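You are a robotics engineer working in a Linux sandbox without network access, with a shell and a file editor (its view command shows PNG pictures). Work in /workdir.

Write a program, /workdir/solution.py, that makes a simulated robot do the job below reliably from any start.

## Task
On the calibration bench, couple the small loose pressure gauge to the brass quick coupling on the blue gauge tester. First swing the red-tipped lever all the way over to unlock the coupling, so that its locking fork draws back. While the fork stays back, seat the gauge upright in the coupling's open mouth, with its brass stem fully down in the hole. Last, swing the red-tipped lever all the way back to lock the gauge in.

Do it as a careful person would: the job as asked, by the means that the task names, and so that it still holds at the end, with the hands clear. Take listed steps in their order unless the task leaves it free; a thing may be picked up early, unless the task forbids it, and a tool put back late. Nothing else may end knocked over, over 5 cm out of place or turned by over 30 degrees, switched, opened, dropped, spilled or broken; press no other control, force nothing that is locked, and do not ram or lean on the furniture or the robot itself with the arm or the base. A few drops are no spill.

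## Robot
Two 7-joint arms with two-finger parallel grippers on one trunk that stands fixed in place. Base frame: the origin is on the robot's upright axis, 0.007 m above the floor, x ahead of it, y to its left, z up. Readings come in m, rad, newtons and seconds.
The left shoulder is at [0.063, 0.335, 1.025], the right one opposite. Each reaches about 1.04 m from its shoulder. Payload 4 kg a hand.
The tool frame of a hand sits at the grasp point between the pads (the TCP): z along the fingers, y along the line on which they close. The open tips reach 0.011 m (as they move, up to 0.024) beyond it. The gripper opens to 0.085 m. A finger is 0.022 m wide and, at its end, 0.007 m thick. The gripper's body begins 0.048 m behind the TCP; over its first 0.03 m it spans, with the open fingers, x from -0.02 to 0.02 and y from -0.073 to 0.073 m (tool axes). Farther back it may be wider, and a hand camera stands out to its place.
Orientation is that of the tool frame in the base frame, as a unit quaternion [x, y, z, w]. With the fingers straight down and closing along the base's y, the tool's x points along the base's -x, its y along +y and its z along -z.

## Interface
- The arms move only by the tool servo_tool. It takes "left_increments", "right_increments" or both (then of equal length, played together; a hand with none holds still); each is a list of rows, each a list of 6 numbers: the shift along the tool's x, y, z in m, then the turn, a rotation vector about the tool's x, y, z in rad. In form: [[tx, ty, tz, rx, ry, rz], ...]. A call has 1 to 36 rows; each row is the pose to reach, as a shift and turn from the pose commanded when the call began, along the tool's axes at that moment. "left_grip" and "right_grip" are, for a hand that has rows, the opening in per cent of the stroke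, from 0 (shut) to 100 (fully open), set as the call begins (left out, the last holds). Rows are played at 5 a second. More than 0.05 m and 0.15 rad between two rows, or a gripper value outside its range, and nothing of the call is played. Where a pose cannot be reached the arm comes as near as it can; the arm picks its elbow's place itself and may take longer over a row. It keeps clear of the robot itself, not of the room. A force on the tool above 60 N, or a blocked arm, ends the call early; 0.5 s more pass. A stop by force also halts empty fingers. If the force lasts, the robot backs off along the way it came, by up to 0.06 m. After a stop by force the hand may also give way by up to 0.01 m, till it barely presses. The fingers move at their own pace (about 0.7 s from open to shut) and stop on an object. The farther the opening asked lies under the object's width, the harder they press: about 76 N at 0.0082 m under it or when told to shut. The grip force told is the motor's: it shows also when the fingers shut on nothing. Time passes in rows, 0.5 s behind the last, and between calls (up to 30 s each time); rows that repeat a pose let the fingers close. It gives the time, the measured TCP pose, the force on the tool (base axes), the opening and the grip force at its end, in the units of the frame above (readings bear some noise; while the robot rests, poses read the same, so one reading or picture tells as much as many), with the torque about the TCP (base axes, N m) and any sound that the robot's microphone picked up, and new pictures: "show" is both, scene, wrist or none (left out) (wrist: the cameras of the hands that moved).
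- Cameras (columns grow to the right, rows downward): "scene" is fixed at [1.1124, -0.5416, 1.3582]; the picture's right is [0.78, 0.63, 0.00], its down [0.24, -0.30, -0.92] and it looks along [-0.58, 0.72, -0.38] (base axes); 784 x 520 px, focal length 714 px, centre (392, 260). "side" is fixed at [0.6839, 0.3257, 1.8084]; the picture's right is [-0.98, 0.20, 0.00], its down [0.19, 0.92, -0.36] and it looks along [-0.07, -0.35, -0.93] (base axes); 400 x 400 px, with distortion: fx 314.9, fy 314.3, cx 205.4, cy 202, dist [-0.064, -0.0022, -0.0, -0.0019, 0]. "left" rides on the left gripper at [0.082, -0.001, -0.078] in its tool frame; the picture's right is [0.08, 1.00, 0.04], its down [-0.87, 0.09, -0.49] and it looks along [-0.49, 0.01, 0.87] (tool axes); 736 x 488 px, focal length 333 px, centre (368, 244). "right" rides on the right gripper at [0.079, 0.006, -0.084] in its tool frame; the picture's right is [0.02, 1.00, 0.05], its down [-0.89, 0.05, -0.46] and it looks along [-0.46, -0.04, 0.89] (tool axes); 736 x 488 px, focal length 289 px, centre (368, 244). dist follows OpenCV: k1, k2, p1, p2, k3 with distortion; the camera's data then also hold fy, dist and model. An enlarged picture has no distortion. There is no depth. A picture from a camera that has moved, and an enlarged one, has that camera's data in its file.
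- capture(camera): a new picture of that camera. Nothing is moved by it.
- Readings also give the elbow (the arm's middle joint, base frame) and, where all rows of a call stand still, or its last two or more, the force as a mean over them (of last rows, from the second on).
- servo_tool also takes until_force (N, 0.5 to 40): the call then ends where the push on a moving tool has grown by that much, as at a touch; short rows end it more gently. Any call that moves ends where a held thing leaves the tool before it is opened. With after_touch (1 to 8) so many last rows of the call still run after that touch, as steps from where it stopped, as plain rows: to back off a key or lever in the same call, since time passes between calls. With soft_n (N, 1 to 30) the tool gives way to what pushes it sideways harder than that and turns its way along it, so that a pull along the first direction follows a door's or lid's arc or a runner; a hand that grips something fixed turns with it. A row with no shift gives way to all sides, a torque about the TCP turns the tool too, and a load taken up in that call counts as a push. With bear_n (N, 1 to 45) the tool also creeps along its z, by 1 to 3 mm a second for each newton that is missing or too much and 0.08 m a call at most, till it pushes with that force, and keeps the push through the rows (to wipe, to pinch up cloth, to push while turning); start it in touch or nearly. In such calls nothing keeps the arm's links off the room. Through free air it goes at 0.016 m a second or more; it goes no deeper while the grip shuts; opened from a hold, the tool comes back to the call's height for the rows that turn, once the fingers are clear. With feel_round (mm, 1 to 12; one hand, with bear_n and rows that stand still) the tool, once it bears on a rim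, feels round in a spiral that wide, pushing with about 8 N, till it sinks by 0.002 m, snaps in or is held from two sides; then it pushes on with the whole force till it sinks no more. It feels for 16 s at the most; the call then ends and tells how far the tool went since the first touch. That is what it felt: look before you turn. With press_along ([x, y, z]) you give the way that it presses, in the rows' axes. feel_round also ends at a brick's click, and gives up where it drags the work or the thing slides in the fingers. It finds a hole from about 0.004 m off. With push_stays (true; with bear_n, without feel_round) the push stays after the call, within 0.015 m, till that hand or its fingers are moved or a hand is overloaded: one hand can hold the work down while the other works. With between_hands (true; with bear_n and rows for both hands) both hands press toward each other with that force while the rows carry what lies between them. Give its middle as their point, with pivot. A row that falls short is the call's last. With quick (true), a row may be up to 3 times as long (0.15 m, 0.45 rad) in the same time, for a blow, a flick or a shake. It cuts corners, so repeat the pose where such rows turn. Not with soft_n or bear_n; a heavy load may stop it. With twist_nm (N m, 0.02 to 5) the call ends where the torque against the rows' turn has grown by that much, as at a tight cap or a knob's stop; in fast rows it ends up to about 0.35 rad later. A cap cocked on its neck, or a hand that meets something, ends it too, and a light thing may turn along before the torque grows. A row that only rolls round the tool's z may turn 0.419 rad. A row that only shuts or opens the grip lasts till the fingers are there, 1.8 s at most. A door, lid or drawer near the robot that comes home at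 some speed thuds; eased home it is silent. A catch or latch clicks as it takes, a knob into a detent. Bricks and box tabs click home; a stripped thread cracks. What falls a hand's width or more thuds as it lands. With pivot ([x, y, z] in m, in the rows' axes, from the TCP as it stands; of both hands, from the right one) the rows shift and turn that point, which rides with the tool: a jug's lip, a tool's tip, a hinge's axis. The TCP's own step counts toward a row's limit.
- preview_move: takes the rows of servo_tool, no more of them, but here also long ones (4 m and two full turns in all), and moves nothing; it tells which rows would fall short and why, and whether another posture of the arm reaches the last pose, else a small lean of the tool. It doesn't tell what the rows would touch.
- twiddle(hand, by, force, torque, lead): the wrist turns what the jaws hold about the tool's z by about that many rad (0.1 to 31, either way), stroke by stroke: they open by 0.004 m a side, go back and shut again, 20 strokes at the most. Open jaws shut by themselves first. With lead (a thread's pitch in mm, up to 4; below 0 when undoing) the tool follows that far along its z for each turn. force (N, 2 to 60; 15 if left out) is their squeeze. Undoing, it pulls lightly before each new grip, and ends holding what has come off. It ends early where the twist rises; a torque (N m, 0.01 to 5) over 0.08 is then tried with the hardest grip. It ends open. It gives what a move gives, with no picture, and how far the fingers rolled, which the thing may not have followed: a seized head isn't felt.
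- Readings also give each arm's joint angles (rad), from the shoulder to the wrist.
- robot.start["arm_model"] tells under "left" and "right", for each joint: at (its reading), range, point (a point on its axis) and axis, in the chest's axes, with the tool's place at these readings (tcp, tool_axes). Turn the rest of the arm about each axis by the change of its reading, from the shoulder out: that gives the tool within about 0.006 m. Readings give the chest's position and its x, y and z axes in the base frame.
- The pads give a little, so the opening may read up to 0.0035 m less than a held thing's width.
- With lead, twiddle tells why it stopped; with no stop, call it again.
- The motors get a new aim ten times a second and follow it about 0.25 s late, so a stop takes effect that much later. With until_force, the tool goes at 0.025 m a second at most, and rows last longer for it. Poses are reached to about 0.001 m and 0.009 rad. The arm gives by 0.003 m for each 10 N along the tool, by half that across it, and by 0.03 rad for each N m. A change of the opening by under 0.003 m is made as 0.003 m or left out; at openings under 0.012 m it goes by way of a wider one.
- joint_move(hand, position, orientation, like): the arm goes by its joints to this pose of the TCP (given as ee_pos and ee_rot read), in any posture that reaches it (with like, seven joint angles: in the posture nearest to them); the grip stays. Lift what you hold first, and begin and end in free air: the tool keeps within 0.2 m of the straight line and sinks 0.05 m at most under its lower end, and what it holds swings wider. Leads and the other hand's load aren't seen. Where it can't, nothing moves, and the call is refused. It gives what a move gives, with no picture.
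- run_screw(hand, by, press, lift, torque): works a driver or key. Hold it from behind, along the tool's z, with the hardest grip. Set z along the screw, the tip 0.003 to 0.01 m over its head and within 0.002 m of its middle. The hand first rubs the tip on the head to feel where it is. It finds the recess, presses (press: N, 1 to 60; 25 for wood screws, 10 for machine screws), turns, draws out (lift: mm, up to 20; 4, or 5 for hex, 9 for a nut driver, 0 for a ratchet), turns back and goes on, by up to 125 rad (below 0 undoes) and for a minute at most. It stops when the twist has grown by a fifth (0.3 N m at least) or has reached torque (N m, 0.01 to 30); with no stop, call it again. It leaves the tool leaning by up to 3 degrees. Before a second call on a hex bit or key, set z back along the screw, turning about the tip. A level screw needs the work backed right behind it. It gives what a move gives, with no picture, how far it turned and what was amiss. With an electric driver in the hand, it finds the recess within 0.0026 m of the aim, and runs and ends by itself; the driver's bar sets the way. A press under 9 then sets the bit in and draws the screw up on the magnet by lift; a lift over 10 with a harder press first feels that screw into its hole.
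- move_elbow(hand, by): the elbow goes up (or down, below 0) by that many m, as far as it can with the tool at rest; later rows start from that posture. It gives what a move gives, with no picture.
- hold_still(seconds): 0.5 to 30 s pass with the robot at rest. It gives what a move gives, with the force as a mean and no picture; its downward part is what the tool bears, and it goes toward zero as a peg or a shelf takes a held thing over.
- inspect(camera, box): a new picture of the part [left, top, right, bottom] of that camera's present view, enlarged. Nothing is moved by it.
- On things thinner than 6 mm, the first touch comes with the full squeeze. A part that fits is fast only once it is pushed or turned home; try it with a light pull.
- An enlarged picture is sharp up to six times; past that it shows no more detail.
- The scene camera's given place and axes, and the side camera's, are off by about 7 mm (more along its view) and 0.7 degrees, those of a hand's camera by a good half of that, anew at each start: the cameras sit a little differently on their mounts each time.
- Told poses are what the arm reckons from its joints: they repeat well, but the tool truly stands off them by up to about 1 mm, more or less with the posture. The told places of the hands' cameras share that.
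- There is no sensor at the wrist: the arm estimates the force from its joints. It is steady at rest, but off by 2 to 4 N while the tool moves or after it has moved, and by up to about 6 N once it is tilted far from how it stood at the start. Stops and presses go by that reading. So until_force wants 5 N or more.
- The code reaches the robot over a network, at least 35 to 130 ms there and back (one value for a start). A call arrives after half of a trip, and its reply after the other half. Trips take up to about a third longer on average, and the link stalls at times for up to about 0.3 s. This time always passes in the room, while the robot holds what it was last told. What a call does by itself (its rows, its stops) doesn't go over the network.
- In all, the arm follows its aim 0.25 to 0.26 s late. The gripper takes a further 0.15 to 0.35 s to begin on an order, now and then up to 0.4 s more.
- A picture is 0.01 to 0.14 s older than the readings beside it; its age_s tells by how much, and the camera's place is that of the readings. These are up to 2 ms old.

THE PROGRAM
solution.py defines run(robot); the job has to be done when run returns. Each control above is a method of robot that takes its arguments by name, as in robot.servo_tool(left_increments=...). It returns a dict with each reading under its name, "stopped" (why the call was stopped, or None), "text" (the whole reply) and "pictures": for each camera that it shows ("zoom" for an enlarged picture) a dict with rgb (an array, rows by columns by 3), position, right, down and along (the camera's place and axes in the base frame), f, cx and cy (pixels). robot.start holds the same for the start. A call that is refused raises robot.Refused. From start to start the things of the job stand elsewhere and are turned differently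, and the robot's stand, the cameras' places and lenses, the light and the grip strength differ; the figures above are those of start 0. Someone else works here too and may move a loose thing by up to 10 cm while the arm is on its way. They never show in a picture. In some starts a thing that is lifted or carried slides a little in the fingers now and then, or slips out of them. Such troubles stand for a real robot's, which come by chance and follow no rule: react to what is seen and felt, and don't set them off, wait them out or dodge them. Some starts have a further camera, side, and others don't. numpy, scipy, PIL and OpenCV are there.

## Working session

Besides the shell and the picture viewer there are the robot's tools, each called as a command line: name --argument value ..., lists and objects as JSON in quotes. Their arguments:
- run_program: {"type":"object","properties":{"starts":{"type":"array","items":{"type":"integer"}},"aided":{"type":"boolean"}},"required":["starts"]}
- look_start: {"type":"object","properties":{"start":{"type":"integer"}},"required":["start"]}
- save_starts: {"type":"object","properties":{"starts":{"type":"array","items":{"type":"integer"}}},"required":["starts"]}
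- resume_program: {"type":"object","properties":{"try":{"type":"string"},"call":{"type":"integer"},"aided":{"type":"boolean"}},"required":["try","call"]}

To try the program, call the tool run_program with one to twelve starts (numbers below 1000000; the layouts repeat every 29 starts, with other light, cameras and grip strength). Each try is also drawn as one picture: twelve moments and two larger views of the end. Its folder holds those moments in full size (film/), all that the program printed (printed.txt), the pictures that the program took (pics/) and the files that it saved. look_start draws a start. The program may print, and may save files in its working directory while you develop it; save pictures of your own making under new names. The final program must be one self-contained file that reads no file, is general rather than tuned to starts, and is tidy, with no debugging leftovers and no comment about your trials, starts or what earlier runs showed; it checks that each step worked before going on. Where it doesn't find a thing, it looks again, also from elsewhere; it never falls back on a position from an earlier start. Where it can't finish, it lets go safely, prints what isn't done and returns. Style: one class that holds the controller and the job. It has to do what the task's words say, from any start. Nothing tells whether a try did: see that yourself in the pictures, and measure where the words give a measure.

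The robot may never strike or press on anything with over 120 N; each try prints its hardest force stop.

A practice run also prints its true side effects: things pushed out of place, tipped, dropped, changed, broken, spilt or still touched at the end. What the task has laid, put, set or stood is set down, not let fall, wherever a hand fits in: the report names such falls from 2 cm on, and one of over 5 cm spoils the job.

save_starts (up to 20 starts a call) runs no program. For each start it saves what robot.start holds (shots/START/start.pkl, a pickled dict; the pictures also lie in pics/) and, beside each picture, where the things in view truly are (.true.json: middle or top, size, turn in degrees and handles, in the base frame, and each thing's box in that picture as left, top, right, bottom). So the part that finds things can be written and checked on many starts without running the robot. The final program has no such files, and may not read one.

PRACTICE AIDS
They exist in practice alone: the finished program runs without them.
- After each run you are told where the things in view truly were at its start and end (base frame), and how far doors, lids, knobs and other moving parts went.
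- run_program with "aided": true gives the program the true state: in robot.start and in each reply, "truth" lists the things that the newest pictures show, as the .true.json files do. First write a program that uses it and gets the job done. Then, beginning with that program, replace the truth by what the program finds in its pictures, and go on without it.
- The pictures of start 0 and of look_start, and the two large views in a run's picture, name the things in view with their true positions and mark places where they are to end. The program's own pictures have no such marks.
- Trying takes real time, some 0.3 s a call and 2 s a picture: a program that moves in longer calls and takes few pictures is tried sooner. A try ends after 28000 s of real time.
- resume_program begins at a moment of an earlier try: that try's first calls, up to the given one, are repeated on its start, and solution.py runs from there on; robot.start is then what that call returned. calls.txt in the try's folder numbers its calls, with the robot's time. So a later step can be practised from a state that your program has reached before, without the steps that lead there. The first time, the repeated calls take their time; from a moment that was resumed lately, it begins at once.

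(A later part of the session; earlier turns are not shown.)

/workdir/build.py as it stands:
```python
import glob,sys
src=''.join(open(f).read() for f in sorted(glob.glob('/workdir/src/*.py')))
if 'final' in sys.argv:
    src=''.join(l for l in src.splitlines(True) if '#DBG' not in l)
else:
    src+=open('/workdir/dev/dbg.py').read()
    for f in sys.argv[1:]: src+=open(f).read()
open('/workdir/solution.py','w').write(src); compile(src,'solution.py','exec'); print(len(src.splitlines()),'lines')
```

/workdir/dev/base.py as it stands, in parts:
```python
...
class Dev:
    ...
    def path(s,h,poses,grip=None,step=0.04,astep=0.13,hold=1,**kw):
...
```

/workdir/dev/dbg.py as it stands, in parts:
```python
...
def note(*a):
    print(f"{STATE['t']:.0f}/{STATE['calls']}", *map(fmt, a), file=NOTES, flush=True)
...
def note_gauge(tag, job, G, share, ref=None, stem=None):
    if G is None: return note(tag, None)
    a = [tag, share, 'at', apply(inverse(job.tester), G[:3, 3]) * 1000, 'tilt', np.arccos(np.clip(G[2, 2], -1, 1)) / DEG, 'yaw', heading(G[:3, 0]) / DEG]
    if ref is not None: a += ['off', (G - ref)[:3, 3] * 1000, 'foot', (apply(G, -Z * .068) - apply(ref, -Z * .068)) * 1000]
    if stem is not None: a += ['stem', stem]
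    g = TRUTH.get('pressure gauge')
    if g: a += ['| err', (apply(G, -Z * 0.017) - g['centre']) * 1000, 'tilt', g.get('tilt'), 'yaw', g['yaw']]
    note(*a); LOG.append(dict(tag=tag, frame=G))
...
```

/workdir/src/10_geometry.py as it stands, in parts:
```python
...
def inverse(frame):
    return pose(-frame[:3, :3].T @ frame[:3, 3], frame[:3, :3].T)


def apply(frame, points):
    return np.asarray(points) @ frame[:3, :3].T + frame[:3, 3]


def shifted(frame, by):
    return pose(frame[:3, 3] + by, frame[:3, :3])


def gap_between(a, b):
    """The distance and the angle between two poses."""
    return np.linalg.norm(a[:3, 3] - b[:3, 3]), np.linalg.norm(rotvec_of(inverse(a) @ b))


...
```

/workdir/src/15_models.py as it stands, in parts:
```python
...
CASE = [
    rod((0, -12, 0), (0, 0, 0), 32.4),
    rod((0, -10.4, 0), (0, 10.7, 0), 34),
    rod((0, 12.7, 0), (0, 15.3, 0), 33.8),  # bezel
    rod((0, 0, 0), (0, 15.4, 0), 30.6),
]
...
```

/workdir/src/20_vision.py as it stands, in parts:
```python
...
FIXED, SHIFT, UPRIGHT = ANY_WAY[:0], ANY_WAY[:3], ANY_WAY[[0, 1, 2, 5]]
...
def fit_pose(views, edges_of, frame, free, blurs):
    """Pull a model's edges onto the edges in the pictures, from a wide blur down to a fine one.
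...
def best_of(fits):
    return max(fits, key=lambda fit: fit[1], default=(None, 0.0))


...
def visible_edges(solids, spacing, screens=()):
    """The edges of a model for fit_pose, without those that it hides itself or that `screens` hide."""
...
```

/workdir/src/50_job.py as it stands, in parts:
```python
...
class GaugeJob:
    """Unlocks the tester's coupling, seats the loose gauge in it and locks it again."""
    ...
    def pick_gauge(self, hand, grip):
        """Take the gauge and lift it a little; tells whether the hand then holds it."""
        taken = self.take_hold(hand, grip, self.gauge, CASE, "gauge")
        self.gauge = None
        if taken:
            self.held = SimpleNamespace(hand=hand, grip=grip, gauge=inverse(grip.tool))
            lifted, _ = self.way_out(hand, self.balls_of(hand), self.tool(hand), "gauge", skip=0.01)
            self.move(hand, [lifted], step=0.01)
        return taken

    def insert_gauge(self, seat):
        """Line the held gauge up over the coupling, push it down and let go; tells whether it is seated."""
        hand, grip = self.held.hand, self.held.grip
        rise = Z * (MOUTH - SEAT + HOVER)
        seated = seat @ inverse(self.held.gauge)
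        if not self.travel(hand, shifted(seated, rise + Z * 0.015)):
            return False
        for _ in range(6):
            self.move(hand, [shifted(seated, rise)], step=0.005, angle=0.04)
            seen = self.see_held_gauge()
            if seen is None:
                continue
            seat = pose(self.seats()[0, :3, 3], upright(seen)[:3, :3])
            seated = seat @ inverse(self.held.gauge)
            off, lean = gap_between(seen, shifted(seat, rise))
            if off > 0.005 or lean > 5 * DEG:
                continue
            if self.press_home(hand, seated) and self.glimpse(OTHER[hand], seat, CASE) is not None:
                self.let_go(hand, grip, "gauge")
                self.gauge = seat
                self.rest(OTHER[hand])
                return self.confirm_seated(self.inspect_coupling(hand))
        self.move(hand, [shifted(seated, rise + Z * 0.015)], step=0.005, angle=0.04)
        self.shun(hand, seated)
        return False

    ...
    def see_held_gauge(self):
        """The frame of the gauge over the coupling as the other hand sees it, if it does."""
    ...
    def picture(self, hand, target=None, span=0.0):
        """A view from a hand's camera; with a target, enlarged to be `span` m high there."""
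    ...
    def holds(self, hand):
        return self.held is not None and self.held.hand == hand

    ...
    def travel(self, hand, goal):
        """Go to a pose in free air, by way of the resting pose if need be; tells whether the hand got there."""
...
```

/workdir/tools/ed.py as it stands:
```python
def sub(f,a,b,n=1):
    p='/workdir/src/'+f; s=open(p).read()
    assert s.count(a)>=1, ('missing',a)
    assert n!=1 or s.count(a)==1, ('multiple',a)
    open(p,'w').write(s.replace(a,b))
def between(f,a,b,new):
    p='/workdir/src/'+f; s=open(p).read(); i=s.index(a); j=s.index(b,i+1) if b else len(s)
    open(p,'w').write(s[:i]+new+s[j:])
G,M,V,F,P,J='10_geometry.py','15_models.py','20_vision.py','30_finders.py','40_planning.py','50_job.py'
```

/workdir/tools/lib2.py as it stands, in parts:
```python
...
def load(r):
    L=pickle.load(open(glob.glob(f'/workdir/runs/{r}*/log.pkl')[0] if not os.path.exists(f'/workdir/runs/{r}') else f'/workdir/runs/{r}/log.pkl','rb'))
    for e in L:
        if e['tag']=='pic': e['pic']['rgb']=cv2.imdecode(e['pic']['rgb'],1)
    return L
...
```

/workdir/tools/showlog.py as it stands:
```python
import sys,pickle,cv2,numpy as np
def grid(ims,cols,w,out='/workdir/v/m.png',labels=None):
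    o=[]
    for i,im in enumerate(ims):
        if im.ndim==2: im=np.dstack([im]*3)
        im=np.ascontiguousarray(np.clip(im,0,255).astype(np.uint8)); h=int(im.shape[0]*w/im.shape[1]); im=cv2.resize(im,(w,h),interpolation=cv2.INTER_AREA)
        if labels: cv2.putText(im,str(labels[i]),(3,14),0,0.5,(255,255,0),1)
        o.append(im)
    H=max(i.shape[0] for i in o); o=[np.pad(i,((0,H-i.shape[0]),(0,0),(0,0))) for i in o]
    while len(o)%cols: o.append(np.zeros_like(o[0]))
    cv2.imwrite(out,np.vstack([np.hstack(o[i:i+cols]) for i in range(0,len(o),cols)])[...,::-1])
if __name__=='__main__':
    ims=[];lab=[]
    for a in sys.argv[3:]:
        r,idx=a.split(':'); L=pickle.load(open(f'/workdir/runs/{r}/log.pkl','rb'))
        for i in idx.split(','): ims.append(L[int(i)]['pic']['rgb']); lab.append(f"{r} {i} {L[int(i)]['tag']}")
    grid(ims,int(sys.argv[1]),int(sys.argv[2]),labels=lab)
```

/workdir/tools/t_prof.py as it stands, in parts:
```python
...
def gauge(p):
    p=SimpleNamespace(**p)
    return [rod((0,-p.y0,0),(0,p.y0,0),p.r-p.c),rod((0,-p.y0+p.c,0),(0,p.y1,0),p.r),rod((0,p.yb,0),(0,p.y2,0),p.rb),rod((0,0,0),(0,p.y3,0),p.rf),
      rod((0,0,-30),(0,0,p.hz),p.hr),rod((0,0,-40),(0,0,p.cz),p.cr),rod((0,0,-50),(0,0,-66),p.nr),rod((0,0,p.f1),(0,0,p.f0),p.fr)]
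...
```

```bash
cd /workdir; cat tools/lib2.py | head -60; python3 - <<'E'
import pickle,numpy as np,sys
sys.path.insert(0,'tools')
from lib2 import *
L=pickle.load(open('runs/022_start23/log.pkl','rb'))
for e in L:
    if e['tag']=='pic' and 95<e['call']<130:
        r=e['readings']; print(e['call'],e['cam'],r['left_ee_pos'],r['left_opening'],r['left_finger_force'],e['truth']['pressure gauge']['centre'],e['truth']['pressure gauge']['t'], None if e['held'] is None else np.round(e['held'].gauge[:3,3]*1000,1))
E
```

```text
import glob,pickle,sys,time,os
sys.path.insert(0,'/workdir/tools')
from showlog import grid
for _f in sorted(glob.glob('/workdir/src/*.py')): exec(compile(open(_f).read(),_f,'exec'))
exec(open('/workdir/dev/dbg.py').read().replace("open('notes.txt', 'w')","sys.stdout"))
np.set_printoptions(precision=4,suppress=True,linewidth=170)
def load(r):
    L=pickle.load(open(glob.glob(f'/workdir/runs/{r}*/log.pkl')[0] if not os.path.exists(f'/workdir/runs/{r}') else f'/workdir/runs/{r}/log.pkl','rb'))
    for e in L:
        if e['tag']=='pic': e['pic']['rgb']=cv2.imdecode(e['pic']['rgb'],1)
    return L
def pics(L,a=0,b=9999): return [e for e in L if e['tag']=='pic' and a<=e['call']<=b]
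def view_of(e): return make_view(e['pic'],e['K'],e['balls'])
def draw(view,pts,col=(255,0,255),im=None,k=1):
    if im is None: im=cv2.resize(np.clip(view.rgb,0,255).astype(np.uint8),None,fx=k,fy=k,interpolation=cv2.INTER_CUBIC)
    uv=project(view,pts[:,:3]); uv=uv[in_frame(view,uv)]
    for u,v in (uv+0.5)*k-0.5: cv2.circle(im,(int(u*16),int(v*16)),14,col,-1,cv2.LINE_AA,4)
    return im
def tg(e):
    g=e['truth']['pressure gauge']; return pose(np.array(g['centre'])+Z*0.017,turn(Z*(g['yaw']+180)*DEG))
def fake_job(L,e):
    d=pickle.load(open('/workdir/shots/0/start.pkl','rb')); j=GaugeJob(SimpleNamespace(start=d,Refused=KeyError))
    j.readings.update(e['readings']); j.tester,j.gauge,j.lever,j.held=e['tester'],e['gauge'],e['lever'],e['held']
    if L[-1]['clutter'] is not None: j.clutter=cKDTree(L[-1]['clutter'])
    return j
97 left [0.5616, -0.2159, 0.9575] 0.0403 0.0 [0.575, -0.282, 0.902] 97 None
111 right [0.8274, 0.04, 1.0865] 0.0239 21.7 [0.845, 0.033, 1.022] 111 [-32.7   0.1  39. ]
115 right [0.8272, 0.0401, 1.0865] 0.0239 22.5 [0.845, 0.033, 1.022] 115 [-32.7   0.1  39. ]
121 right [0.8236, 0.0424, 1.0995] 0.0239 22.5 [0.841, 0.035, 1.035] 121 [-32.7   0.1  39. ]
125 right [0.8237, 0.0424, 1.0997] 0.0239 22.3 [0.841, 0.035, 1.035] 125 [-32.7   0.1  39. ]
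128 right [0.8236, 0.0426, 1.0665] 0.0239 22.9 [0.841, 0.035, 1.002] 128 [-32.7   0.1  39. ]
```

```bash
cd /workdir; for r in runs/01[4-9]_* runs/02*; do [ -f $r/notes.txt ] && { p=$(grep -m1 ' pick ' $r/notes.txt | cut -d' ' -f3-5,8-13); h=$(grep ' hold 0.0[26]' $r/notes.txt | head -1 | cut -d' ' -f3,4); grep ' held 0.[3-9]' $r/notes.txt | head -1 | sed -E "s/.*(tilt [-0-9.e]+) yaw [-0-9.]+ (off \[[^]]*\]).*/$(basename $r) $p $h \1 \2/"; }; done
```

```text
014_start1 right 0.024 0.8 (az 21 tilt 80 roll -0) 0.0245 25.3 tilt 2.4 off [-0.8 0.3 -3.4]
014_start2 right 0.024 0 (az 58 tilt 60 roll 0) 0.0239 49.1 tilt 0.363 off [2.0 2.2 1.2]
014_start3 left 0.024 0 (az -80 tilt 40 roll -0) 0.024 80.3 tilt 0.264 off [-0.6 0.3 -0.5]
014_start5 right 0.068 1.6 (az 22 tilt 48 roll -42) 0.0672 75.3 tilt 1.6 off [-4.5 -3.8 0.6]
014_start6 left 0.068 1.1 (az -2 tilt 50 roll -0) 0.0675 62.2 tilt 0.776 off [-0.7 0.7 1.3]
020_start4 left 0.024 0 (az -41 tilt 60 roll 0) 0.0239 24.4 tilt 1.8 off [-0.9 1.2 -2.4]
020_start5 right 0.068 1.2 (az 35 tilt 42 roll -23) 0.0672 29.8 tilt 3.4 off [1.1 -3.7 -2.4]
020_start7 left 0.024 0 (az -56 tilt 50 roll -0) 0.0239 21.5 tilt 0.239 off [0.4 0.9 -2.1]
020_start8 left 0.068 1.5 (az -68 tilt 50 roll -0) 0.068 25.1 tilt 0.783 off [-0.6 -0.7 -0.0]
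021_start12 left 0.068 2.5 (az -59 tilt 46 roll -80) 0.0677 18.2 tilt 0.235 off [-0.5 0.7 -0.2]
021_start13 right 0.068 2.7 (az -14 tilt 63 roll 53) 0.068 40.1 tilt 0.388 off [0.5 0.8 -1.3]
021_start14 left 0.068 1.1 (az -73 tilt 50 roll 0) 0.0675 27.1 tilt 1.1 off [0.0 1.5 -0.9]
021_start15 right 0.024 0 (az 13 tilt 70 roll 0) 0.0241 16.1 tilt 0.122 off [-0.5 -0.6 -1.9]
021_start16 right 0.068 2.8 (az 6 tilt 69 roll 49) 0.0683 29.5 tilt 0.415 off [1.0 -0.0 0.5]
021_start9 right 0.024 0 (az 38 tilt 60 roll -0) 0.0239 48.8 tilt 5.3 off [0.1 -1.1 -3.6]
022_start18 right 0.068 1.6 (az 16 tilt 52 roll 19) 0.0672 16.2 tilt 1.0 off [-1.4 0.6 0.6]
022_start19 left 0.024 0 (az -87 tilt 50 roll 0) 0.0243 49.2 tilt 0.298 off [-0.4 0.3 0.1]
022_start23 left 0.024 0.8 (az -82 tilt 60 roll 0) 0.0239 23.3 tilt 0.324 off [2.9 -1.5 -38.6]
022_start24 left 0.068 1.1 (az -9 tilt 40 roll 0) 0.068 19.6 tilt 0.392 off [-0.3 -0.6 0.8]
022_start45 right 0.068 2.7 (az 17 tilt 63 roll 53) 0.0679 21.4 tilt 1.3 off [1.7 -0.6 -0.6]
```

```bash
cd /workdir; cat dev/e8.py; cat dev/base.py | head -60; cat runs/014_start4/printed.txt | tail -5
```

```text
def run(robot):
    j=GaugeJob(robot); out=[]
    for h in HANDS: j.swing_arm(h,SIDE[h]*0.0 if h=='right' else 0.6)
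    h='right'; S=j.shoulder[h]
    def P(az,s,z,taz,tilt,roll=0):
        R=tool_axes(taz*DEG,tilt*DEG)@turn(Z*roll*DEG); return pose(S+level(az*DEG)*s+Z*z+R[:,2]*WRIST,R)
    goals=[P(10,.45,.3,10,60),P(-15,.45,.3,50,60),P(10,.25,.4,20,45),P(25,.45,.3,-30,60),P(10,.2,.35,0,45),P(15,.55,.2,22,68,-42),P(0,.23,.5,0,50),P(20,.55,.2,60,70),P(10,.4,.45,10,50),P(20,.55,.2,-30,70)]
    start=j.tool(h); out.append((start,j.readings[f'{h}_joint angles'],j.readings[f'{h}_elbow'],j.readings['t'],-1))
    for gi,g in enumerate(goals):
        ps=steps_along(start,[g],0.028,0.1)+[g]*4
        for k in range(0,len(ps),2):
            part=ps[k:k+2]; r=robot.servo_tool(right_increments=j.rows(start,part)); start=part[-1]
            out.append((start,r[f'{h}_joint angles'],r[f'{h}_elbow'],r['t'],gi))
    pickle.dump(out,open('traj.pkl','wb'))
    for by in (0.3,0.3):
        try:
            r=robot.move_elbow(hand=h,by=by); print(r['t'],r[f'{h}_joint angles'],r[f'{h}_elbow'],r['stopped'],r['text'].splitlines()[-1])
        except Exception as e: print('refused',e)
import numpy as np, cv2, pickle, time
from scipy.spatial.transform import Rotation as Rot
UP=np.array([0,0,1.])
def unit(v): v=np.asarray(v,float); return v/np.linalg.norm(v)
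def toolR(az,tilt,roll=0.):
    """fingers point along azimuth az, tilt from straight down; camera on top"""
    h=np.array([np.cos(az),np.sin(az),0])
    z=h*np.sin(tilt)-UP*np.cos(tilt); x=h*np.cos(tilt)+UP*np.sin(tilt)
    return np.c_[x,np.cross(z,x),z]@Rot.from_rotvec([0,0,roll]).as_matrix()
class Dev:
    def __init__(s,robot):
        s.r=robot; s.last=dict(robot.start); s.log=[]; s.truth={}
        s.note(robot.start)
    def note(s,rep):
        s.last.update({k:v for k,v in rep.items() if k!='pictures'})
        for t in rep.get('truth',[]) or []: s.truth[t['name']]=t
        return rep
    def pose(s,h): return np.array(s.last[h+'_ee_pos']),Rot.from_quat(s.last[h+'_ee_rot']).as_matrix()
    def path(s,h,poses,grip=None,step=0.04,astep=0.13,hold=1,**kw):
        p0,R0=s.pose(h); rows=[]; p,R=p0,R0; dense=[]
        for q,Q in poses:
            w=Rot.from_matrix(R.T@Q).as_rotvec()
            n=max(1,int(np.ceil(max(np.linalg.norm(q-p)/step,np.linalg.norm(w)/astep))))
            for i in range(1,n+1): dense.append((p+(q-p)*i/n,R@Rot.from_rotvec(w*i/n).as_matrix()))
            p,R=q,Q
        dense+=[dense[-1]]*hold
        while dense:
            p0,R0=s.pose(h); rows=[]
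            while dense and len(rows)<36:
                q,Q=dense[0]; w=Rot.from_matrix(R0.T@Q).as_rotvec()
                if np.linalg.norm(w)>2.8: break
                rows.append([*map(float,R0.T@(q-p0)),*map(float,w)]); dense.pop(0)
            a={h+'_increments':rows}
            if grip is not None: a[h+'_grip']=grip
            rep=s.note(s.r.servo_tool(**a,**kw))
            if rep['stopped']: print('STOP',rep['stopped']); break
        p0,R0=s.pose(h)
        print(h,'at',p0.round(4),'err',(p0-p).round(4),round(np.linalg.norm(Rot.from_matrix(R0.T@R).as_rotvec()),4),'q',np.round(s.last[h+'_joint angles'],2),'F',s.last[h+'_ft_force'],'open',s.last[h+'_opening'],'t',s.last['t'])
        return rep
    def move(s,h,p,R,**kw): return s.path(h,[(np.asarray(p,float),R)],**kw)
    def keep(s,tag,cam,pic):
        s.log.append(dict(tag=tag,cam=cam,pic=pic,left=s.pose('left'),right=s.pose('right'),truth=dict(s.truth),lo=s.last['left_opening'],ro=s.last['right_opening']))
        return pic
    def cap(s,cam,tag=''):
        rep=s.note(s.r.capture(camera=cam)); return s.keep(tag,cam,rep['pictures'][cam])
    def zoom(s,cam,pic,pt,k,tag=''):
        d=np.asarray(pt)-pic['position']; z=d@pic['along']
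        u=pic['cx']+pic['f']*(d@pic['right'])/z; v=pic['cy']+pic['f']*(d@pic['down'])/z
        H,W=pic['rgb'].shape[:2]; w,h=W/k/2,H/k/2
        u=np.clip(u,w,W-w); v=np.clip(v,h,H-h)
        rep=s.note(s.r.inspect(camera=cam,box=[int(u-w),int(v-h),int(u+w),int(v+h)]))
        return s.keep(tag,cam,rep['pictures']['zoom'])
    def save(s): pickle.dump(s.log,open('log.pkl','wb'))
Not done: seating the gauge, locking the gauge in (the gauge is not in sight).
```

```bash
cd /workdir/tools; cat > /tmp/e.py <<'E'
from ed import *
sub(J,'''            self.move(hand, [lifted], step=0.01)
        return taken
''','''            self.move(hand, [lifted], step=0.01)
            self.check_hold()
        return taken

    def check_hold(self):
        """See from the holding hand whether the gauge has slid down between the pads."""
        hand = self.held.hand
        tool = self.tool(hand)
        case = tool @ self.held.gauge
        view, edges_of = self.picture(hand, case[:3, 3], 0.16), visible_edges(CASE, 0.002)
        seen, share = best_of([fit_pose([view], edges_of, shifted(case, -Z * drop), tool[:3, [0, 2]].T @ SHIFT,
                                        (0.003, 0.002, 0.001, 0.0005)) for drop in np.arange(0, 0.055, 0.01)])
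        note_gauge("load", self, seen, share, case)  #DBG
        if share > 0.35 and gap_between(seen, case)[0] > 0.006:
            self.held.gauge = inverse(tool) @ seen
''')
between(J,'''        seated = seat @ inverse(self.held.gauge)
        if not self.travel(hand, shifted(seated, rise + Z * 0.015)):''','''            seen = self.see_held_gauge()''','''        if not self.travel(hand, shifted(seat @ inverse(self.held.gauge), rise + Z * 0.04)):
            return False
        self.check_hold()
        seated = seat @ inverse(self.held.gauge)
        for _ in range(6):
            self.move(hand, [shifted(seated, rise)], step=0.005, angle=0.04, until_force=10)
''')
E
python3 - < /tmp/e.py; cd ..; cat > dev/drop.py <<'E'

# ---- forced drop
_take_in, _move = GaugeJob.take_in, GaugeJob.move
DROP = {'n': 0, 'done': False}
def move(self, hand, goals, **kw):
    if self.holds(hand) and not DROP['done']:
        DROP['n'] += 1
        when = int(abs(self.robot.start['left_ee_pos'][0]) * 1e4 + abs(self.lens['left']['f']) * 10) % 4 + 2
        if DROP['n'] >= when or kw.get('until_force'):
            DROP['done'] = True
            note('FORCED DROP', when, apply(inverse(self.tester), (self.tool(hand) @ self.held.gauge)[:3, 3]) * 1000)
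            return _move(self, hand, [self.tool(hand)], settle=6, **{f'{hand}_grip': min(100., 100 * (self.held.grip.width + 0.004) / 0.085)})
    return _move(self, hand, goals, **kw)
GaugeJob.move = move
E
python3 build.py dev/drop.py
```

```text
1594 lines
```

run_program --starts '[11,20,21,25,26,27]' --aided true

```text
start 11: the program ran to its end; ended at 2582 s after 1367 calls; force stops 0; side effects: gauge on the floor; gauge broken; picture: runs/023_start11/film.png
truly, at the start (base frame, m): gauge comparator port lock middle [0.775, 0.052, 0.938], turned to 80.0 degrees (shut 0.0, open 80.0); pressure gauge middle [0.612, -0.091, 0.899], turned -178.0 degrees; gauge comparator test port top [0.804, 0.11, 0.948], turned -87.0 degrees; gauge comparator screw pump middle [0.544, 0.195, 0.99], turned to -0.0 degrees (shut 0.0, open 3600.0); gauge comparator vent valve middle [0.676, 0.313, 0.916], turned to 0.0 degrees (shut 0.0, open 90.0); temperature probe middle [0.653, -0.21, 0.926], turned -87.0 degrees; temperature probe middle [0.657, -0.28, 0.926], turned -87.0 degrees; gauge comparator locking fork middle [0.804, 0.122, 0.958], slid to 0.018 (shut 0.0, open 0.018); temperature probe middle [0.661, -0.349, 0.926], turned -87.0 degrees
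truly, at the end (base frame, m): gauge comparator port lock middle [0.808, 0.054, 0.966], turned to 0.0 degrees (shut 0.0, open 80.0); pressure gauge middle [0.261, 0.202, 0.01], turned 128.0 degrees; gauge comparator test port top [0.804, 0.11, 0.948], turned -87.0 degrees; temperature probe middle [0.661, -0.349, 0.926], turned -87.0 degrees; temperature probe middle [0.657, -0.28, 0.926], turned -87.0 degrees; temperature probe middle [0.653, -0.21, 0.926], turned -87.0 degrees; gauge comparator screw pump middle [0.544, 0.195, 0.99], turned to -0.0 degrees (shut 0.0, open 3600.0)
truly, parts that move: gauge comparator port lock turns from 0 (shut) to 80 (open) degrees: 80 at the start, -0 to 80 on the way, 0 at the end; gauge comparator screw pump turns from 0 (shut) to 3600 (open) degrees: -0 at the start, -0 to -0 on the way, -0 at the end; gauge comparator vent valve turns from 0 (shut) to 90 (open) degrees: 0 at the start, 0 to 0 on the way, 0 at the end; gauge comparator locking fork slides from 0 (shut) to 18 (open) mm: 18 at the start, -0 to 18 on the way, 0 at the end; dry block calibrator power switch turns from 0 (shut) to 56 (open) degrees: -0 at the start, -0 to -0 on the way, -0 at the end; dry block calibrator heat knob turns from 0 (shut) to 120 (open) degrees: 0 at the start, 0 to 0 on the way, 0 at the end; calibration bench gauges drawer slides from 0 (shut) to 326 (open) mm: 0 at the start, 0 to 0 on the way, 0 at the end; vibration calibrator power switch turns from 0 (shut) to 56 (open) degrees: -0 at the start, -0 to -0 on the way, -0 at the end
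Not done: seating the gauge, locking the gauge in (no grip on the gauge is free).

start 20: the program ran to its end; ended at 2257 s after 1155 calls; force stops 0; side effects: gauge on the floor; picture: runs/023_start20/film.png
truly, at the start (base frame, m): gauge comparator port lock middle [0.773, -0.03, 0.947], turned to 80.0 degrees (shut 0.0, open 80.0); pressure gauge middle [0.612, -0.009, 0.907], turned -126.0 degrees; gauge comparator test port top [0.806, 0.026, 0.956], turned -91.0 degrees; gauge comparator screw pump middle [0.552, 0.128, 0.998], turned to -0.0 degrees (shut 0.0, open 3600.0); gauge comparator vent valve middle [0.692, 0.237, 0.924], turned to 0.0 degrees (shut 0.0, open 90.0); temperature probe middle [0.633, -0.283, 0.934], turned -91.0 degrees; temperature probe middle [0.632, -0.353, 0.934], turned -91.0 degrees; gauge comparator locking fork middle [0.806, 0.038, 0.966], slid to 0.018 (shut 0.0, open 0.018); temperature probe middle [0.632, -0.423, 0.934], turned -91.0 degrees
truly, at the end (base frame, m): gauge comparator port lock middle [0.805, -0.03, 0.975], turned to 0.1 degrees (shut 0.0, open 80.0); pressure gauge middle [0.479, 0.144, 0.018], turned 22.0 degrees; gauge comparator test port top [0.806, 0.026, 0.956], turned -91.0 degrees; temperature probe middle [0.632, -0.423, 0.934], turned -91.0 degrees; temperature probe middle [0.632, -0.353, 0.934], turned -91.0 degrees; temperature probe middle [0.633, -0.283, 0.934], turned -91.0 degrees
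truly, parts that move: gauge comparator port lock turns from 0 (shut) to 80 (open) degrees: 80 at the start, -0 to 80 on the way, 0.1 at the end; gauge comparator screw pump turns from 0 (shut) to 3600 (open) degrees: -0 at the start, -0 to -0 on the way, -0 at the end; gauge comparator vent valve turns from 0 (shut) to 90 (open) degrees: 0 at the start, 0 to 0 on the way, 0 at the end; gauge comparator locking fork slides from 0 (shut) to 18 (open) mm: 18 at the start, -0 to 18 on the way, 0 at the end; dry block calibrator power switch turns from 0 (shut) to 56 (open) degrees: -0 at the start, -0 to -0 on the way, -0 at the end; dry block calibrator heat knob turns from 0 (shut) to 120 (open) degrees: 0 at the start, 0 to 0 on the way, 0 at the end; calibration bench gauges drawer slides from 0 (shut) to 326 (open) mm: 0 at the start, 0 to 0 on the way, 0 at the end; vibration calibrator power switch turns from 0 (shut) to 56 (open) degrees: -0 at the start, -0 to -0 on the way, -0 at the end
Not done: seating the gauge, locking the gauge in (no grip on the gauge is free).

start 21: the program ran to its end; ended at 416 s after 224 calls; force stops 0; side effects: none; picture: runs/023_start21/film.png
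truly, at the start (base frame, m): gauge comparator port lock middle [0.757, 0.221, 0.95], turned to 80.0 degrees (shut 0.0, open 80.0); pressure gauge middle [0.908, 0.069, 0.91], turned 156.0 degrees; gauge comparator test port top [0.783, 0.28, 0.959], turned -83.0 degrees; gauge comparator screw pump middle [0.518, 0.35, 1.001], turned to -0.0 degrees (shut 0.0, open 3600.0); temperature probe middle [0.666, 0.003, 0.937], turned -76.0 degrees; temperature probe middle [0.677, -0.077, 0.937], turned -101.0 degrees; temperature probe middle [0.666, -0.187, 0.937], turned -83.0 degrees; gauge comparator vent valve middle [0.643, 0.475, 0.927], turned to 0.0 degrees (shut 0.0, open 90.0)
truly, at the end (base frame, m): gauge comparator port lock middle [0.757, 0.221, 0.95], turned to 79.9 degrees (shut 0.0, open 80.0); pressure gauge middle [0.782, 0.279, 1.01], turned -101.0 degrees; gauge comparator test port top [0.783, 0.28, 0.959], turned -83.0 degrees; gauge comparator screw pump middle [0.518, 0.35, 1.001], turned to -0.0 degrees (shut 0.0, open 3600.0); temperature probe middle [0.666, -0.187, 0.937], turned -83.0 degrees; gauge comparator vent valve middle [0.643, 0.475, 0.927], turned to 0.0 degrees (shut 0.0, open 90.0)
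truly, parts that move: gauge comparator port lock turns from 0 (shut) to 80 (open) degrees: 80 at the start, 0 to 80 on the way, 79.9 at the end; gauge comparator screw pump turns from 0 (shut) to 3600 (open) degrees: -0 at the start, -0 to -0 on the way, -0 at the end; gauge comparator vent valve turns from 0 (shut) to 90 (open) degrees: 0 at the start, 0 to 0 on the way, 0 at the end; gauge comparator locking fork slides from 0 (shut) to 18 (open) mm: 18 at the start, 0 to 18 on the way, 18 at the end; dry block calibrator power switch turns from 0 (shut) to 56 (open) degrees: -0 at the start, -0 to -0 on the way, -0 at the end; dry block calibrator heat knob turns from 0 (shut) to 120 (open) degrees: 0 at the start, 0 to 0 on the way, 0 at the end; calibration bench gauges drawer slides from 0 (shut) to 326 (open) mm: 0 at the start, 0 to 0 on the way, 0 at the end; calibration bench sensors drawer slides from 0 (shut) to 326 (open) mm: 43.1 at the start, 43.1 to 43.1 on the way, 43.1 at the end

start 25: the program ran to its end; ended at 630 s after 327 calls; force stops 0; side effects: none; picture: runs/023_start25/film.png
truly, at the start (base frame, m): gauge comparator port lock middle [0.876, 0.049, 0.935], turned to 80.0 degrees (shut 0.0, open 80.0); pressure gauge middle [0.833, -0.139, 0.895], turned -148.0 degrees; gauge comparator test port top [0.907, 0.106, 0.944], turned -89.0 degrees; temperature probe middle [0.744, -0.208, 0.922], turned -89.0 degrees; temperature probe middle [0.746, -0.278, 0.922], turned -89.0 degrees; gauge comparator screw pump middle [0.65, 0.2, 0.986], turned to -0.0 degrees (shut 0.0, open 3600.0); temperature probe middle [0.747, -0.348, 0.922], turned -89.0 degrees
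truly, at the end (base frame, m): gauge comparator port lock middle [0.876, 0.049, 0.935], turned to 80.0 degrees (shut 0.0, open 80.0); pressure gauge middle [0.907, 0.106, 0.995], turned 91.0 degrees; gauge comparator test port top [0.907, 0.106, 0.944], turned -89.0 degrees; temperature probe middle [0.747, -0.348, 0.922], turned -89.0 degrees; temperature probe middle [0.746, -0.278, 0.922], turned -89.0 degrees; gauge comparator screw pump middle [0.65, 0.2, 0.986], turned to -0.0 degrees (shut 0.0, open 3600.0)
truly, parts that move: gauge comparator port lock turns from 0 (shut) to 80 (open) degrees: 80 at the start, -0 to 80 on the way, 80 at the end; gauge comparator screw pump turns from 0 (shut) to 3600 (open) degrees: -0 at the start, -0 to -0 on the way, -0 at the end; dry block calibrator power switch turns from 0 (shut) to 56 (open) degrees: -0 at the start, -0 to -0 on the way, -0 at the end; dry block calibrator heat knob turns from 0 (shut) to 120 (open) degrees: 0 at the start, 0 to 0 on the way, 0 at the end; gauge comparator locking fork slides from 0 (shut) to 18 (open) mm: 18 at the start, -0 to 18 on the way, 18 at the end; gauge comparator vent valve turns from 0 (shut) to 90 (open) degrees: 0 at the start, 0 to 0 on the way, 0 at the end; calibration bench gauges drawer slides from 0 (shut) to 326 (open) mm: 0 at the start, 0 to 0 on the way, 0 at the end; calibration bench sensors drawer slides from 0 (shut) to 326 (open) mm: 0 at the start, 0 to 0 on the way, 0 at the end

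start 26: the program ran to its end; ended at 480 s after 230 calls; force stops 0; side effects: none; picture: runs/023_start26/film.png
truly, at the start (base frame, m): gauge comparator port lock middle [0.8, 0.067, 0.942], turned to 80.0 degrees (shut 0.0, open 80.0); pressure gauge middle [0.797, -0.026, 0.902], turned -52.0 degrees; gauge comparator test port top [0.83, 0.124, 0.951], turned -88.0 degrees; gauge comparator screw pump middle [0.572, 0.214, 0.994], turned to -0.0 degrees (shut 0.0, open 3600.0); temperature probe middle [0.654, -0.159, 0.929], turned -84.0 degrees; temperature probe middle [0.645, -0.274, 0.929], turned -125.0 degrees; gauge comparator vent valve middle [0.706, 0.33, 0.919], turned to 0.0 degrees (shut 0.0, open 90.0); temperature probe middle [0.695, -0.235, 0.929], turned -102.0 degrees
truly, at the end (base frame, m): gauge comparator port lock middle [0.8, 0.067, 0.942], turned to 80.0 degrees (shut 0.0, open 80.0); pressure gauge middle [0.83, 0.125, 1.002], turned -18.0 degrees; gauge comparator test port top [0.83, 0.124, 0.951], turned -88.0 degrees; temperature probe middle [0.645, -0.274, 0.929], turned -125.0 degrees; gauge comparator screw pump middle [0.572, 0.214, 0.994], turned to -0.0 degrees (shut 0.0, open 3600.0); temperature probe middle [0.695, -0.235, 0.929], turned -102.0 degrees; temperature probe middle [0.654, -0.159, 0.929], turned -84.0 degrees
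truly, parts that move: gauge comparator port lock turns from 0 (shut) to 80 (open) degrees: 80 at the start, -0 to 80 on the way, 80 at the end; gauge comparator screw pump turns from 0 (shut) to 3600 (open) degrees: -0 at the start, -0 to -0 on the way, -0 at the end; gauge comparator vent valve turns from 0 (shut) to 90 (open) degrees: 0 at the start, 0 to 0 on the way, 0 at the end; dry block calibrator power switch turns from 0 (shut) to 56 (open) degrees: -0 at the start, -0 to -0 on the way, -0 at the end; dry block calibrator heat knob turns from 0 (shut) to 120 (open) degrees: 0 at the start, 0 to 0 on the way, 0 at the end; gauge comparator locking fork slides from 0 (shut) to 18 (open) mm: 18 at the start, -0 to 18 on the way, 18 at the end; calibration bench gauges drawer slides from 0 (shut) to 326 (open) mm: 37.9 at the start, 37.9 to 37.9 on the way, 37.9 at the end; calibration bench sensors drawer slides from 0 (shut) to 326 (open) mm: 0 at the start, 0 to 0 on the way, 0 at the end

start 27: the program ran to its end; ended at 1819 s after 961 calls; force stops 0; side effects: gauge on the floor; picture: runs/023_start27/film.png
truly, at the start (base frame, m): gauge comparator port lock middle [0.875, 0.077, 0.943], turned to 80.0 degrees (shut 0.0, open 80.0); pressure gauge middle [0.921, -0.102, 0.903], turned -40.0 degrees; gauge comparator test port top [0.903, 0.136, 0.952], turned -85.0 degrees; gauge comparator screw pump middle [0.641, 0.215, 0.995], turned to -0.0 degrees (shut 0.0, open 3600.0); temperature probe middle [0.777, -0.18, 0.93], turned -61.0 degrees; temperature probe middle [0.783, -0.246, 0.93], turned -104.0 degrees; temperature probe middle [0.769, -0.326, 0.93], turned -85.0 degrees; gauge comparator vent valve middle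 [0.77, 0.336, 0.92], turned to 0.0 degrees (shut 0.0, open 90.0)
truly, at the end (base frame, m): gauge comparator port lock middle [0.908, 0.08, 0.971], turned to -0.0 degrees (shut 0.0, open 80.0); pressure gauge middle [0.198, -0.783, 0.014], turned 108.0 degrees; gauge comparator test port top [0.903, 0.136, 0.952], turned -85.0 degrees; temperature probe middle [0.769, -0.326, 0.93], turned -85.0 degrees; gauge comparator screw pump middle [0.641, 0.215, 0.995], turned to -0.0 degrees (shut 0.0, open 3600.0)
truly, parts that move: gauge comparator port lock turns from 0 (shut) to 80 (open) degrees: 80 at the start, -0 to 80 on the way, -0 at the end; gauge comparator screw pump turns from 0 (shut) to 3600 (open) degrees: -0 at the start, -0 to -0 on the way, -0 at the end; gauge comparator vent valve turns from 0 (shut) to 90 (open) degrees: 0 at the start, 0 to 0 on the way, 0 at the end; dry block calibrator power switch turns from 0 (shut) to 56 (open) degrees: -0 at the start, -0 to -0 on the way, -0 at the end; dry block calibrator heat knob turns from 0 (shut) to 120 (open) degrees: 0 at the start, 0 to 0 on the way, 0 at the end; gauge comparator locking fork slides from 0 (shut) to 18 (open) mm: 18 at the start, -0 to 18 on the way, 0 at the end; calibration bench gauges drawer slides from 0 (shut) to 326 (open) mm: 0 at the start, 0 to 0 on the way, 0 at the end; calibration bench sensors drawer slides from 0 (shut) to 326 (open) mm: 45.1 at the start, 45.1 to 45.1 on the way, 45.1 at the end
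Not done: seating the gauge, locking the gauge in (no grip on the gauge is free).
```

```bash
cd /workdir; for s in 11 20 27 21 25 26; do echo "== $s"; grep -E "FORCED|LOST|SETBACK| load | pick | aside| fine | held |SHUN|NO WAY|hold 0.0[2-9]" runs/023_start$s/notes.txt | cut -c1-185 | head -16; done
```

```text
== 11
62/36 fine 0.668 at [-203.0 -188.4 67.8] tilt 0.369 yaw 2.3 stem 0.395 | err [-0.3 0.5 0.3] tilt 0 yaw -178.0
163/86 pick left 0.024 0 cost 0.445 (az 2 tilt 40 roll 0) seat (az -17 tilt 40 roll 0)
187/99 hold 0.0239 53.3 [2.7 0.7 -0.7] [0.1 1.0 -0.1]
189/101 load 0.487 at [-204.5 -188.4 127.4] tilt 0.352 yaw 2.3 off [-0.5 -0.0 -0.7] foot [-0.5 -0.0 -0.7] | err [-0.7 0.6 -0.6] tilt 0 yaw -177.0
194/105 load 0.608 at [-2.2 0.1 241.0] tilt 0.336 yaw -16.5 off [-1.2 0.1 -1.8] foot [-1.2 0.1 -1.8] | err [-1.8 0.9 1.0] tilt 4 yaw 163.0
194/105 FORCED DROP 5 [-1.0 -0.0 242.8]
196/106 LOST None 0.0279 {'name': 'pressure gauge', 'centre': [0.277, 0.154, 0.025], 'size': [0.068, 0.024, 0.102], 'yaw': 73.0, 'tilt': 88, 'foot_top_z': [-0.003, 0.052], 't': 106}
200/108 SETBACK the gauge slipped out of the fingers
252/139 fine 0.2 at [31.4 -315.0 63.8] tilt 0.905 yaw -55.2 stem 0 | err [593.5 -405.0 884.9] tilt 90 yaw 128.0
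263/145 fine 0.147 at [32.6 -317.0 61.6] tilt 2.3 yaw -55.1 stem 0 | err [595.1 -407.3 882.7] tilt 90 yaw 128.0
281/156 fine 0.158 at [21.5 35.0 81.7] tilt 49.7 yaw -84.6 stem 0.23 | err [575.5 -54.0 908.7] tilt 90 yaw 128.0
335/186 fine 0.149 at [-295.5 35.4 15.5] tilt 3.3 yaw -86.6 stem 0 | err [247.1 -74.9 836.6] tilt 90 yaw 128.0
349/195 fine 0.355 at [73.0 0.4 26.7] tilt 147.6 yaw -88.5 stem 0.013 | err [607.1 -87.0 879.1] tilt 90 yaw 128.0
357/201 fine 0.304 at [73.9 2.9 25.4] tilt 147.4 yaw -84.2 stem 0.0101 | err [607.9 -86.9 877.8] tilt 90 yaw 128.0
387/214 fine 0.279 at [73.4 32.4 16.4] tilt 119.6 yaw 123.7 stem 0 | err [609.1 -69.1 862.9] tilt 90 yaw 128.0
462/247 fine 0.164 at [-259.9 -414.2 71.5] tilt 23.8 yaw -84.8 stem 0 | err [315.4 -520.5 893.9] tilt 90 yaw 128.0
== 20
66/37 fine 0.625 at [-192.3 -36.6 67.3] tilt 0.0973 yaw 53.6 stem 0.345 | err [0.2 -0.7 -0.1] tilt 0 yaw -126.0
196/98 pick right 0.024 0 cost 0.872 (az 54 tilt 50 roll 0) seat (az 30 tilt 50 roll -0)
227/110 hold 0.0241 41.3 [-1.0 0.4 0.5] [-0.1 -0.4 -0.1]
229/112 load 0.518 at [-193.4 -35.9 130.4] tilt 0.116 yaw 54.1 off [0.6 0.8 1.6] foot [0.6 0.8 1.6] | err [0.3 -0.3 1.1] tilt 0 yaw -126.0
231/114 FORCED DROP 3 [-97.3 -17.3 185.7]
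234/115 LOST None 0.0281 {'name': 'pressure gauge', 'centre': [0.479, 0.143, 0.018], 'size': [0.068, 0.024, 0.102], 'yaw': 22.0, 'tilt': 90, 'foot_top_z': [0.006, 0.03], 't': 115}
238/117 SETBACK the gauge slipped out of the fingers
285/147 fine 0.152 at [29.6 -329.5 51.1] tilt 0.589 yaw -35.3 stem 0 | err [355.3 -448.4 871.8] tilt 90 yaw 22.0
316/162 fine 0.19 at [-2.8 -21.5 109.1] tilt 89.2 yaw -9.5 stem 0.186 | err [327.8 -123.6 946.5] tilt 90 yaw 22.0
328/168 fine 0.171 at [-7.7 -15.7 111.3] tilt 82.0 yaw -20.8 stem 0.144 | err [324.9 -118.3 946.6] tilt 90 yaw 22.0
392/199 fine 0.156 at [44.6 -300.8 84.0] tilt 12.7 yaw -8.3 stem 0 | err [370.3 -423.7 905.1] tilt 90 yaw 22.0
406/208 fine 0.0899 at [35.8 29.1 63.8] tilt 114.3 yaw -60.8 stem 0.127 | err [352.2 -100.0 908.5] tilt 90 yaw 22.0
472/241 fine 0.0706 at [-300.1 -34.6 -1.1] tilt 82.5 yaw -22.9 stem 0.0222 | err [28.8 -168.1 834.4] tilt 90 yaw 22.0
554/277 fine 0.323 at [43.2 -310.3 58.9] tilt 1.5 yaw 139.5 stem 0 | err [368.6 -429.2 879.6] tilt 90 yaw 22.0
565/282 fine 0.23 at [40.6 -308.0 52.9] tilt 0.535 yaw 139.6 stem 0 | err [366.2 -427.1 873.5] tilt 90 yaw 22.0
575/287 fine 0.15 at [42.4 -311.0 50.5] tilt 6.8 yaw 137.6 stem 0 | err [366.4 -429.2 871.3] tilt 90 yaw 22.0
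== 27
58/34 fine 0.65 at [0.1 -238.7 64.7] tilt 0.148 yaw 139.5 stem 0.396 | err [0.7 -0.4 -1.1] tilt 0 yaw -40.0
193/98 pick left 0.024 0 cost 0.909 (az -40 tilt 80 roll 0) seat (az 5 tilt 80 roll -0)
230/112 hold 0.0241 44.6 [-0.4 1.4 -3.4] [0.0 -0.1 0.5]
232/114 load 0.457 at [-3.3 -237.9 127.4] tilt 0.147 yaw 139.3 off [-1.9 1.6 0.3] foot [-1.9 1.6 0.3] | err [-1.5 0.5 -0.6] tilt 0 yaw -41.0
237/117 FORCED DROP 4 [-0.4 -66.1 242.0]
239/118 LOST None 0.0281 {'name': 'pressure gauge', 'centre': [0.12, -0.709, 0.074], 'size': [0.068, 0.024, 0.102], 'yaw': -72.0, 'tilt': 66, 'foot_top_z': [0.021, 0.127], 't': 118}
243/120 SETBACK the gauge slipped out of the fingers
301/153 fine 0.172 at [-192.7 -351.6 13.7] tilt 26.1 yaw 95.4 stem 0 | err [549.4 552.7 836.4] tilt 90 yaw 108.0
320/164 fine 0.497 at [82.8 13.8 12.4] tilt 119.7 yaw -118.9 stem 0.0334 | err [781.9 953.2 858.8] tilt 90 yaw 108.0
337/171 fine 0.487 at [85.4 21.0 7.3] tilt 110.8 yaw -130.9 stem 0.0145 | err [784.9 962.1 851.3] tilt 90 yaw 108.0
346/176 fine 0.616 at [95.3 15.7 -17.7] tilt 28.3 yaw 101.9 stem 0.16 | err [804.4 948.6 805.4] tilt 90 yaw 108.0
390/203 fine 0.0738 at [32.9 61.6 52.7] tilt 138.8 yaw -131.7 stem 0.259 | err [725.8 974.8 903.5] tilt 90 yaw 108.0
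400/210 fine 0.464 at [72.2 -10.2 28.5] tilt 146.8 yaw -90.3 stem 0.122 | err [769.2 916.5 880.7] tilt 90 yaw 108.0
411/216 fine 0.336 at [69.1 -0.8 27.2] tilt 38.0 yaw -97.0 stem 0.0495 | err [783.5 918.3 851.8] tilt 90 yaw 108.0
460/237 fine 0.292 at [66.8 -5.6 30.5] tilt 147.5 yaw 97.2 stem 0.0731 | err [763.7 916.7 882.8] tilt 90 yaw 108.0
524/270 fine 0.111 at [36.9 -682.7 37.5] tilt 155.3 yaw -47.8 stem 0.107 | err [793.8 247.5 890.9] tilt 90 yaw 108.0
== 21
54/35 fine 0.623 at [100.5 -223.9 67.7] tilt 0.305 yaw -24.4 stem 0.453 | err [-0.7 -0.1 1.6] tilt 0 yaw 156.0
147/85 pick left 0.024 0 cost 0.00669 (az -24 tilt 60 roll -0) seat (az -3 tilt 60 roll 0)
161/93 hold 0.0241 37.2 [-0.4 3.2 5.0] [-0.7 0.6 0.1]
163/95 load 0.548 at [100.7 -224.5 127.9] tilt 0.0915 yaw -24.3 off [1.2 -0.6 -1.0] foot [1.2 -0.6 -1.0] | err [0.3 0.5 0.6] tilt 0 yaw 156.0
165/97 FORCED DROP 3 [81.9 -186.8 241.7]
167/98 LOST None 0.0284 {'name': 'pressure gauge', 'centre': [0.66, 0.069, 0.871], 'size': [0.068, 0.024, 0.102], 'yaw': 18.0, 'tilt': 90, 'foot_top_z': [0.859, 0.883], 't': 98}
171/100 SETBACK the gauge slipped out of the fingers
235/132 fine 0.483 at [-149.3 -179.3 11.4] tilt 89.5 yaw -161.7 stem 0.34 | err [0.1 -0.4 -0.1] tilt 90 yaw 18.0
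235/132 pick left 0.068 1.7 cost 5.8 (az -81 tilt 19 roll -174) seat (az -8 tilt 71 roll 16)
268/144 hold 0.0677 35.6 [0.4 1.2 5.3] [-0.4 0.2 0.6]
270/146 load 0.474 at [-149.4 -179.0 70.0] tilt 89.4 yaw -161.8 off [0.0 0.2 -1.5] foot [0.0 0.2 -1.5] | err [0.0 -0.1 -1.5] tilt 90 yaw 18.0
281/153 load 0.415 at [1.0 1.1 241.1] tilt 0.159 yaw 76.9 off [0.6 -0.2 0.4] foot [0.6 -0.2 0.4] | err [0.4 0.2 0.8] tilt 1 yaw -101.0
297/164 held 0.547 at [0.6 -1.0 202.6] tilt 1.3 yaw 76.6 off [0.7 -0.3 0.4] foot [0.1 1.1 0.4] stem 0.341 | err [0.0 -0.5 0.5] tilt 1 yaw -101.0
== 25
58/34 fine 0.626 at [-80.1 -241.1 66.9] tilt 0.164 yaw 32.0 stem 0.335 | err [0.4 -1.0 -0.9] tilt 0 yaw -148.0
161/84 pick left 0.068 1.2 cost 1.7 (az -53 tilt 71 roll 16) seat (az -33 tilt 71 roll 16)
176/92 hold 0.0672 22.0 [5.3 -1.0 2.0] [0.3 0.4 -0.5]
179/94 load 0.59 at [-79.4 -241.9 128.1] tilt 0.317 yaw 32.0 off [-0.7 0.2 1.7] foot [-0.7 0.2 1.7] | err [0.2 -1.0 0.4] tilt 0 yaw -147.0
181/96 FORCED DROP 3 [-64.4 -195.6 242.7]
184/97 LOST None 0.0725 {'name': 'pressure gauge', 'centre': [0.859, -0.076, 0.856], 'size': [0.068, 0.024, 0.102], 'yaw': -155.0, 'tilt': 90, 'foot_top_z': [0.844, 0.868], 't': 97}
188/99 SETBACK the gauge slipped out of the fingers
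254/132 fine 0.485 at [-58.4 -165.3 11.2] tilt 90.3 yaw 24.7 stem 0.367 | err [0.7 -1.5 -0.4] tilt 90 yaw -155.0
254/132 pick left 0.068 2.7 cost 8.5 (az -20 tilt 41 roll 0) seat (az 11 tilt 63 roll 127)
275/143 hold 0.0679 27.7 [1.9 -1.4 2.1] [0.3 -0.2 0.5]
277/145 load 0.599 at [-60.1 -165.2 70.9] tilt 90.2 yaw 24.4 off [-1.6 0.6 0.1] foot [-1.6 0.6 0.1] | err [-1.1 -1.4 0.2] tilt 90 yaw -155.0
286/151 load 0.724 at [-1.9 1.0 242.2] tilt 0.114 yaw -48.5 off [-0.6 0.3 0.6] foot [-0.6 0.3 0.6] | err [0.4 -0.5 1.5] tilt 0 yaw 132.0
295/157 NO WAY right
317/168 held 0.635 at [-0.7 0.1 203.3] tilt 0.693 yaw -48.1 off [-0.7 0.9 -0.2] foot [0.2 0.6 -0.2] stem 0.422 | err [0.3 -0.4 -0.5] tilt 0 yaw 132.0
329/173 SETBACK the right hand has no free way back
360/183 pick left 0.024 0 cost 0.852 (az -48 tilt 70 roll 0) seat (az -9 tilt 70 roll -0)
== 26
64/36 fine 0.584 at [-38.0 -149.2 68.3] tilt 0.223 yaw 128.7 stem 0.399 | err [1.0 -0.6 -0.1] tilt 0 yaw -52.0
168/86 pick left 0.024 0 cost 1.6 (az -51 tilt 40 roll 0) seat (az -18 tilt 40 roll -0)
203/99 hold 0.024 45.7 [2.3 -0.2 1.7] [-0.1 -0.4 0.7]
206/101 load 0.557 at [-39.8 -148.6 127.1] tilt 0.0786 yaw 128.7 off [-0.8 1.0 -0.6] foot [-0.8 1.0 -0.6] | err [-0.1 -0.1 -0.7] tilt 0 yaw -51.0
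206/102 FORCED DROP 2 [-39.0 -149.6 127.7]
208/103 LOST None 0.0281 {'name': 'pressure gauge', 'centre': [0.797, -0.029, 0.903], 'size': [0.068, 0.024, 0.102], 'yaw': -51.0, 'tilt': 4, 'foot_top_z': [0.85, 0.956], 't': 103}
213/105 SETBACK the gauge slipped out of the fingers
266/136 fine 0.657 at [-36.5 -153.4 68.2] tilt 0.0542 yaw 128.9 stem 0.437 | err [0.3 -0.8 0.3] tilt 0 yaw -51.0
266/136 pick left 0.024 0 cost 0.824 (az -51 tilt 50 roll 0) seat (az -18 tilt 50 roll 0)
301/148 hold 0.024 45.6 [-0.2 1.4 -0.1] [-0.2 0.1 0.3]
303/150 load 0.528 at [-37.0 -152.9 126.9] tilt 0.239 yaw 128.8 off [-0.4 0.5 -1.1] foot [-0.4 0.5 -1.1] | err [-0.2 -0.2 -1.0] tilt 0 yaw -51.0
308/154 load 0.611 at [-1.0 1.8 242.8] tilt 0.374 yaw 162.5 off [-1.0 0.3 0.9] foot [-1.0 0.3 0.9] | err [-0.4 0.7 1.0] tilt 0 yaw -18.0
322/164 held 0.593 at [0.7 -0.8 201.3] tilt 0.24 yaw 162.5 off [0.3 -0.3 -1.0] foot [0.5 -0.4 -1.0] stem 0.371 | err [0.7 0.2 -0.2] tilt 0 yaw -18.0
```

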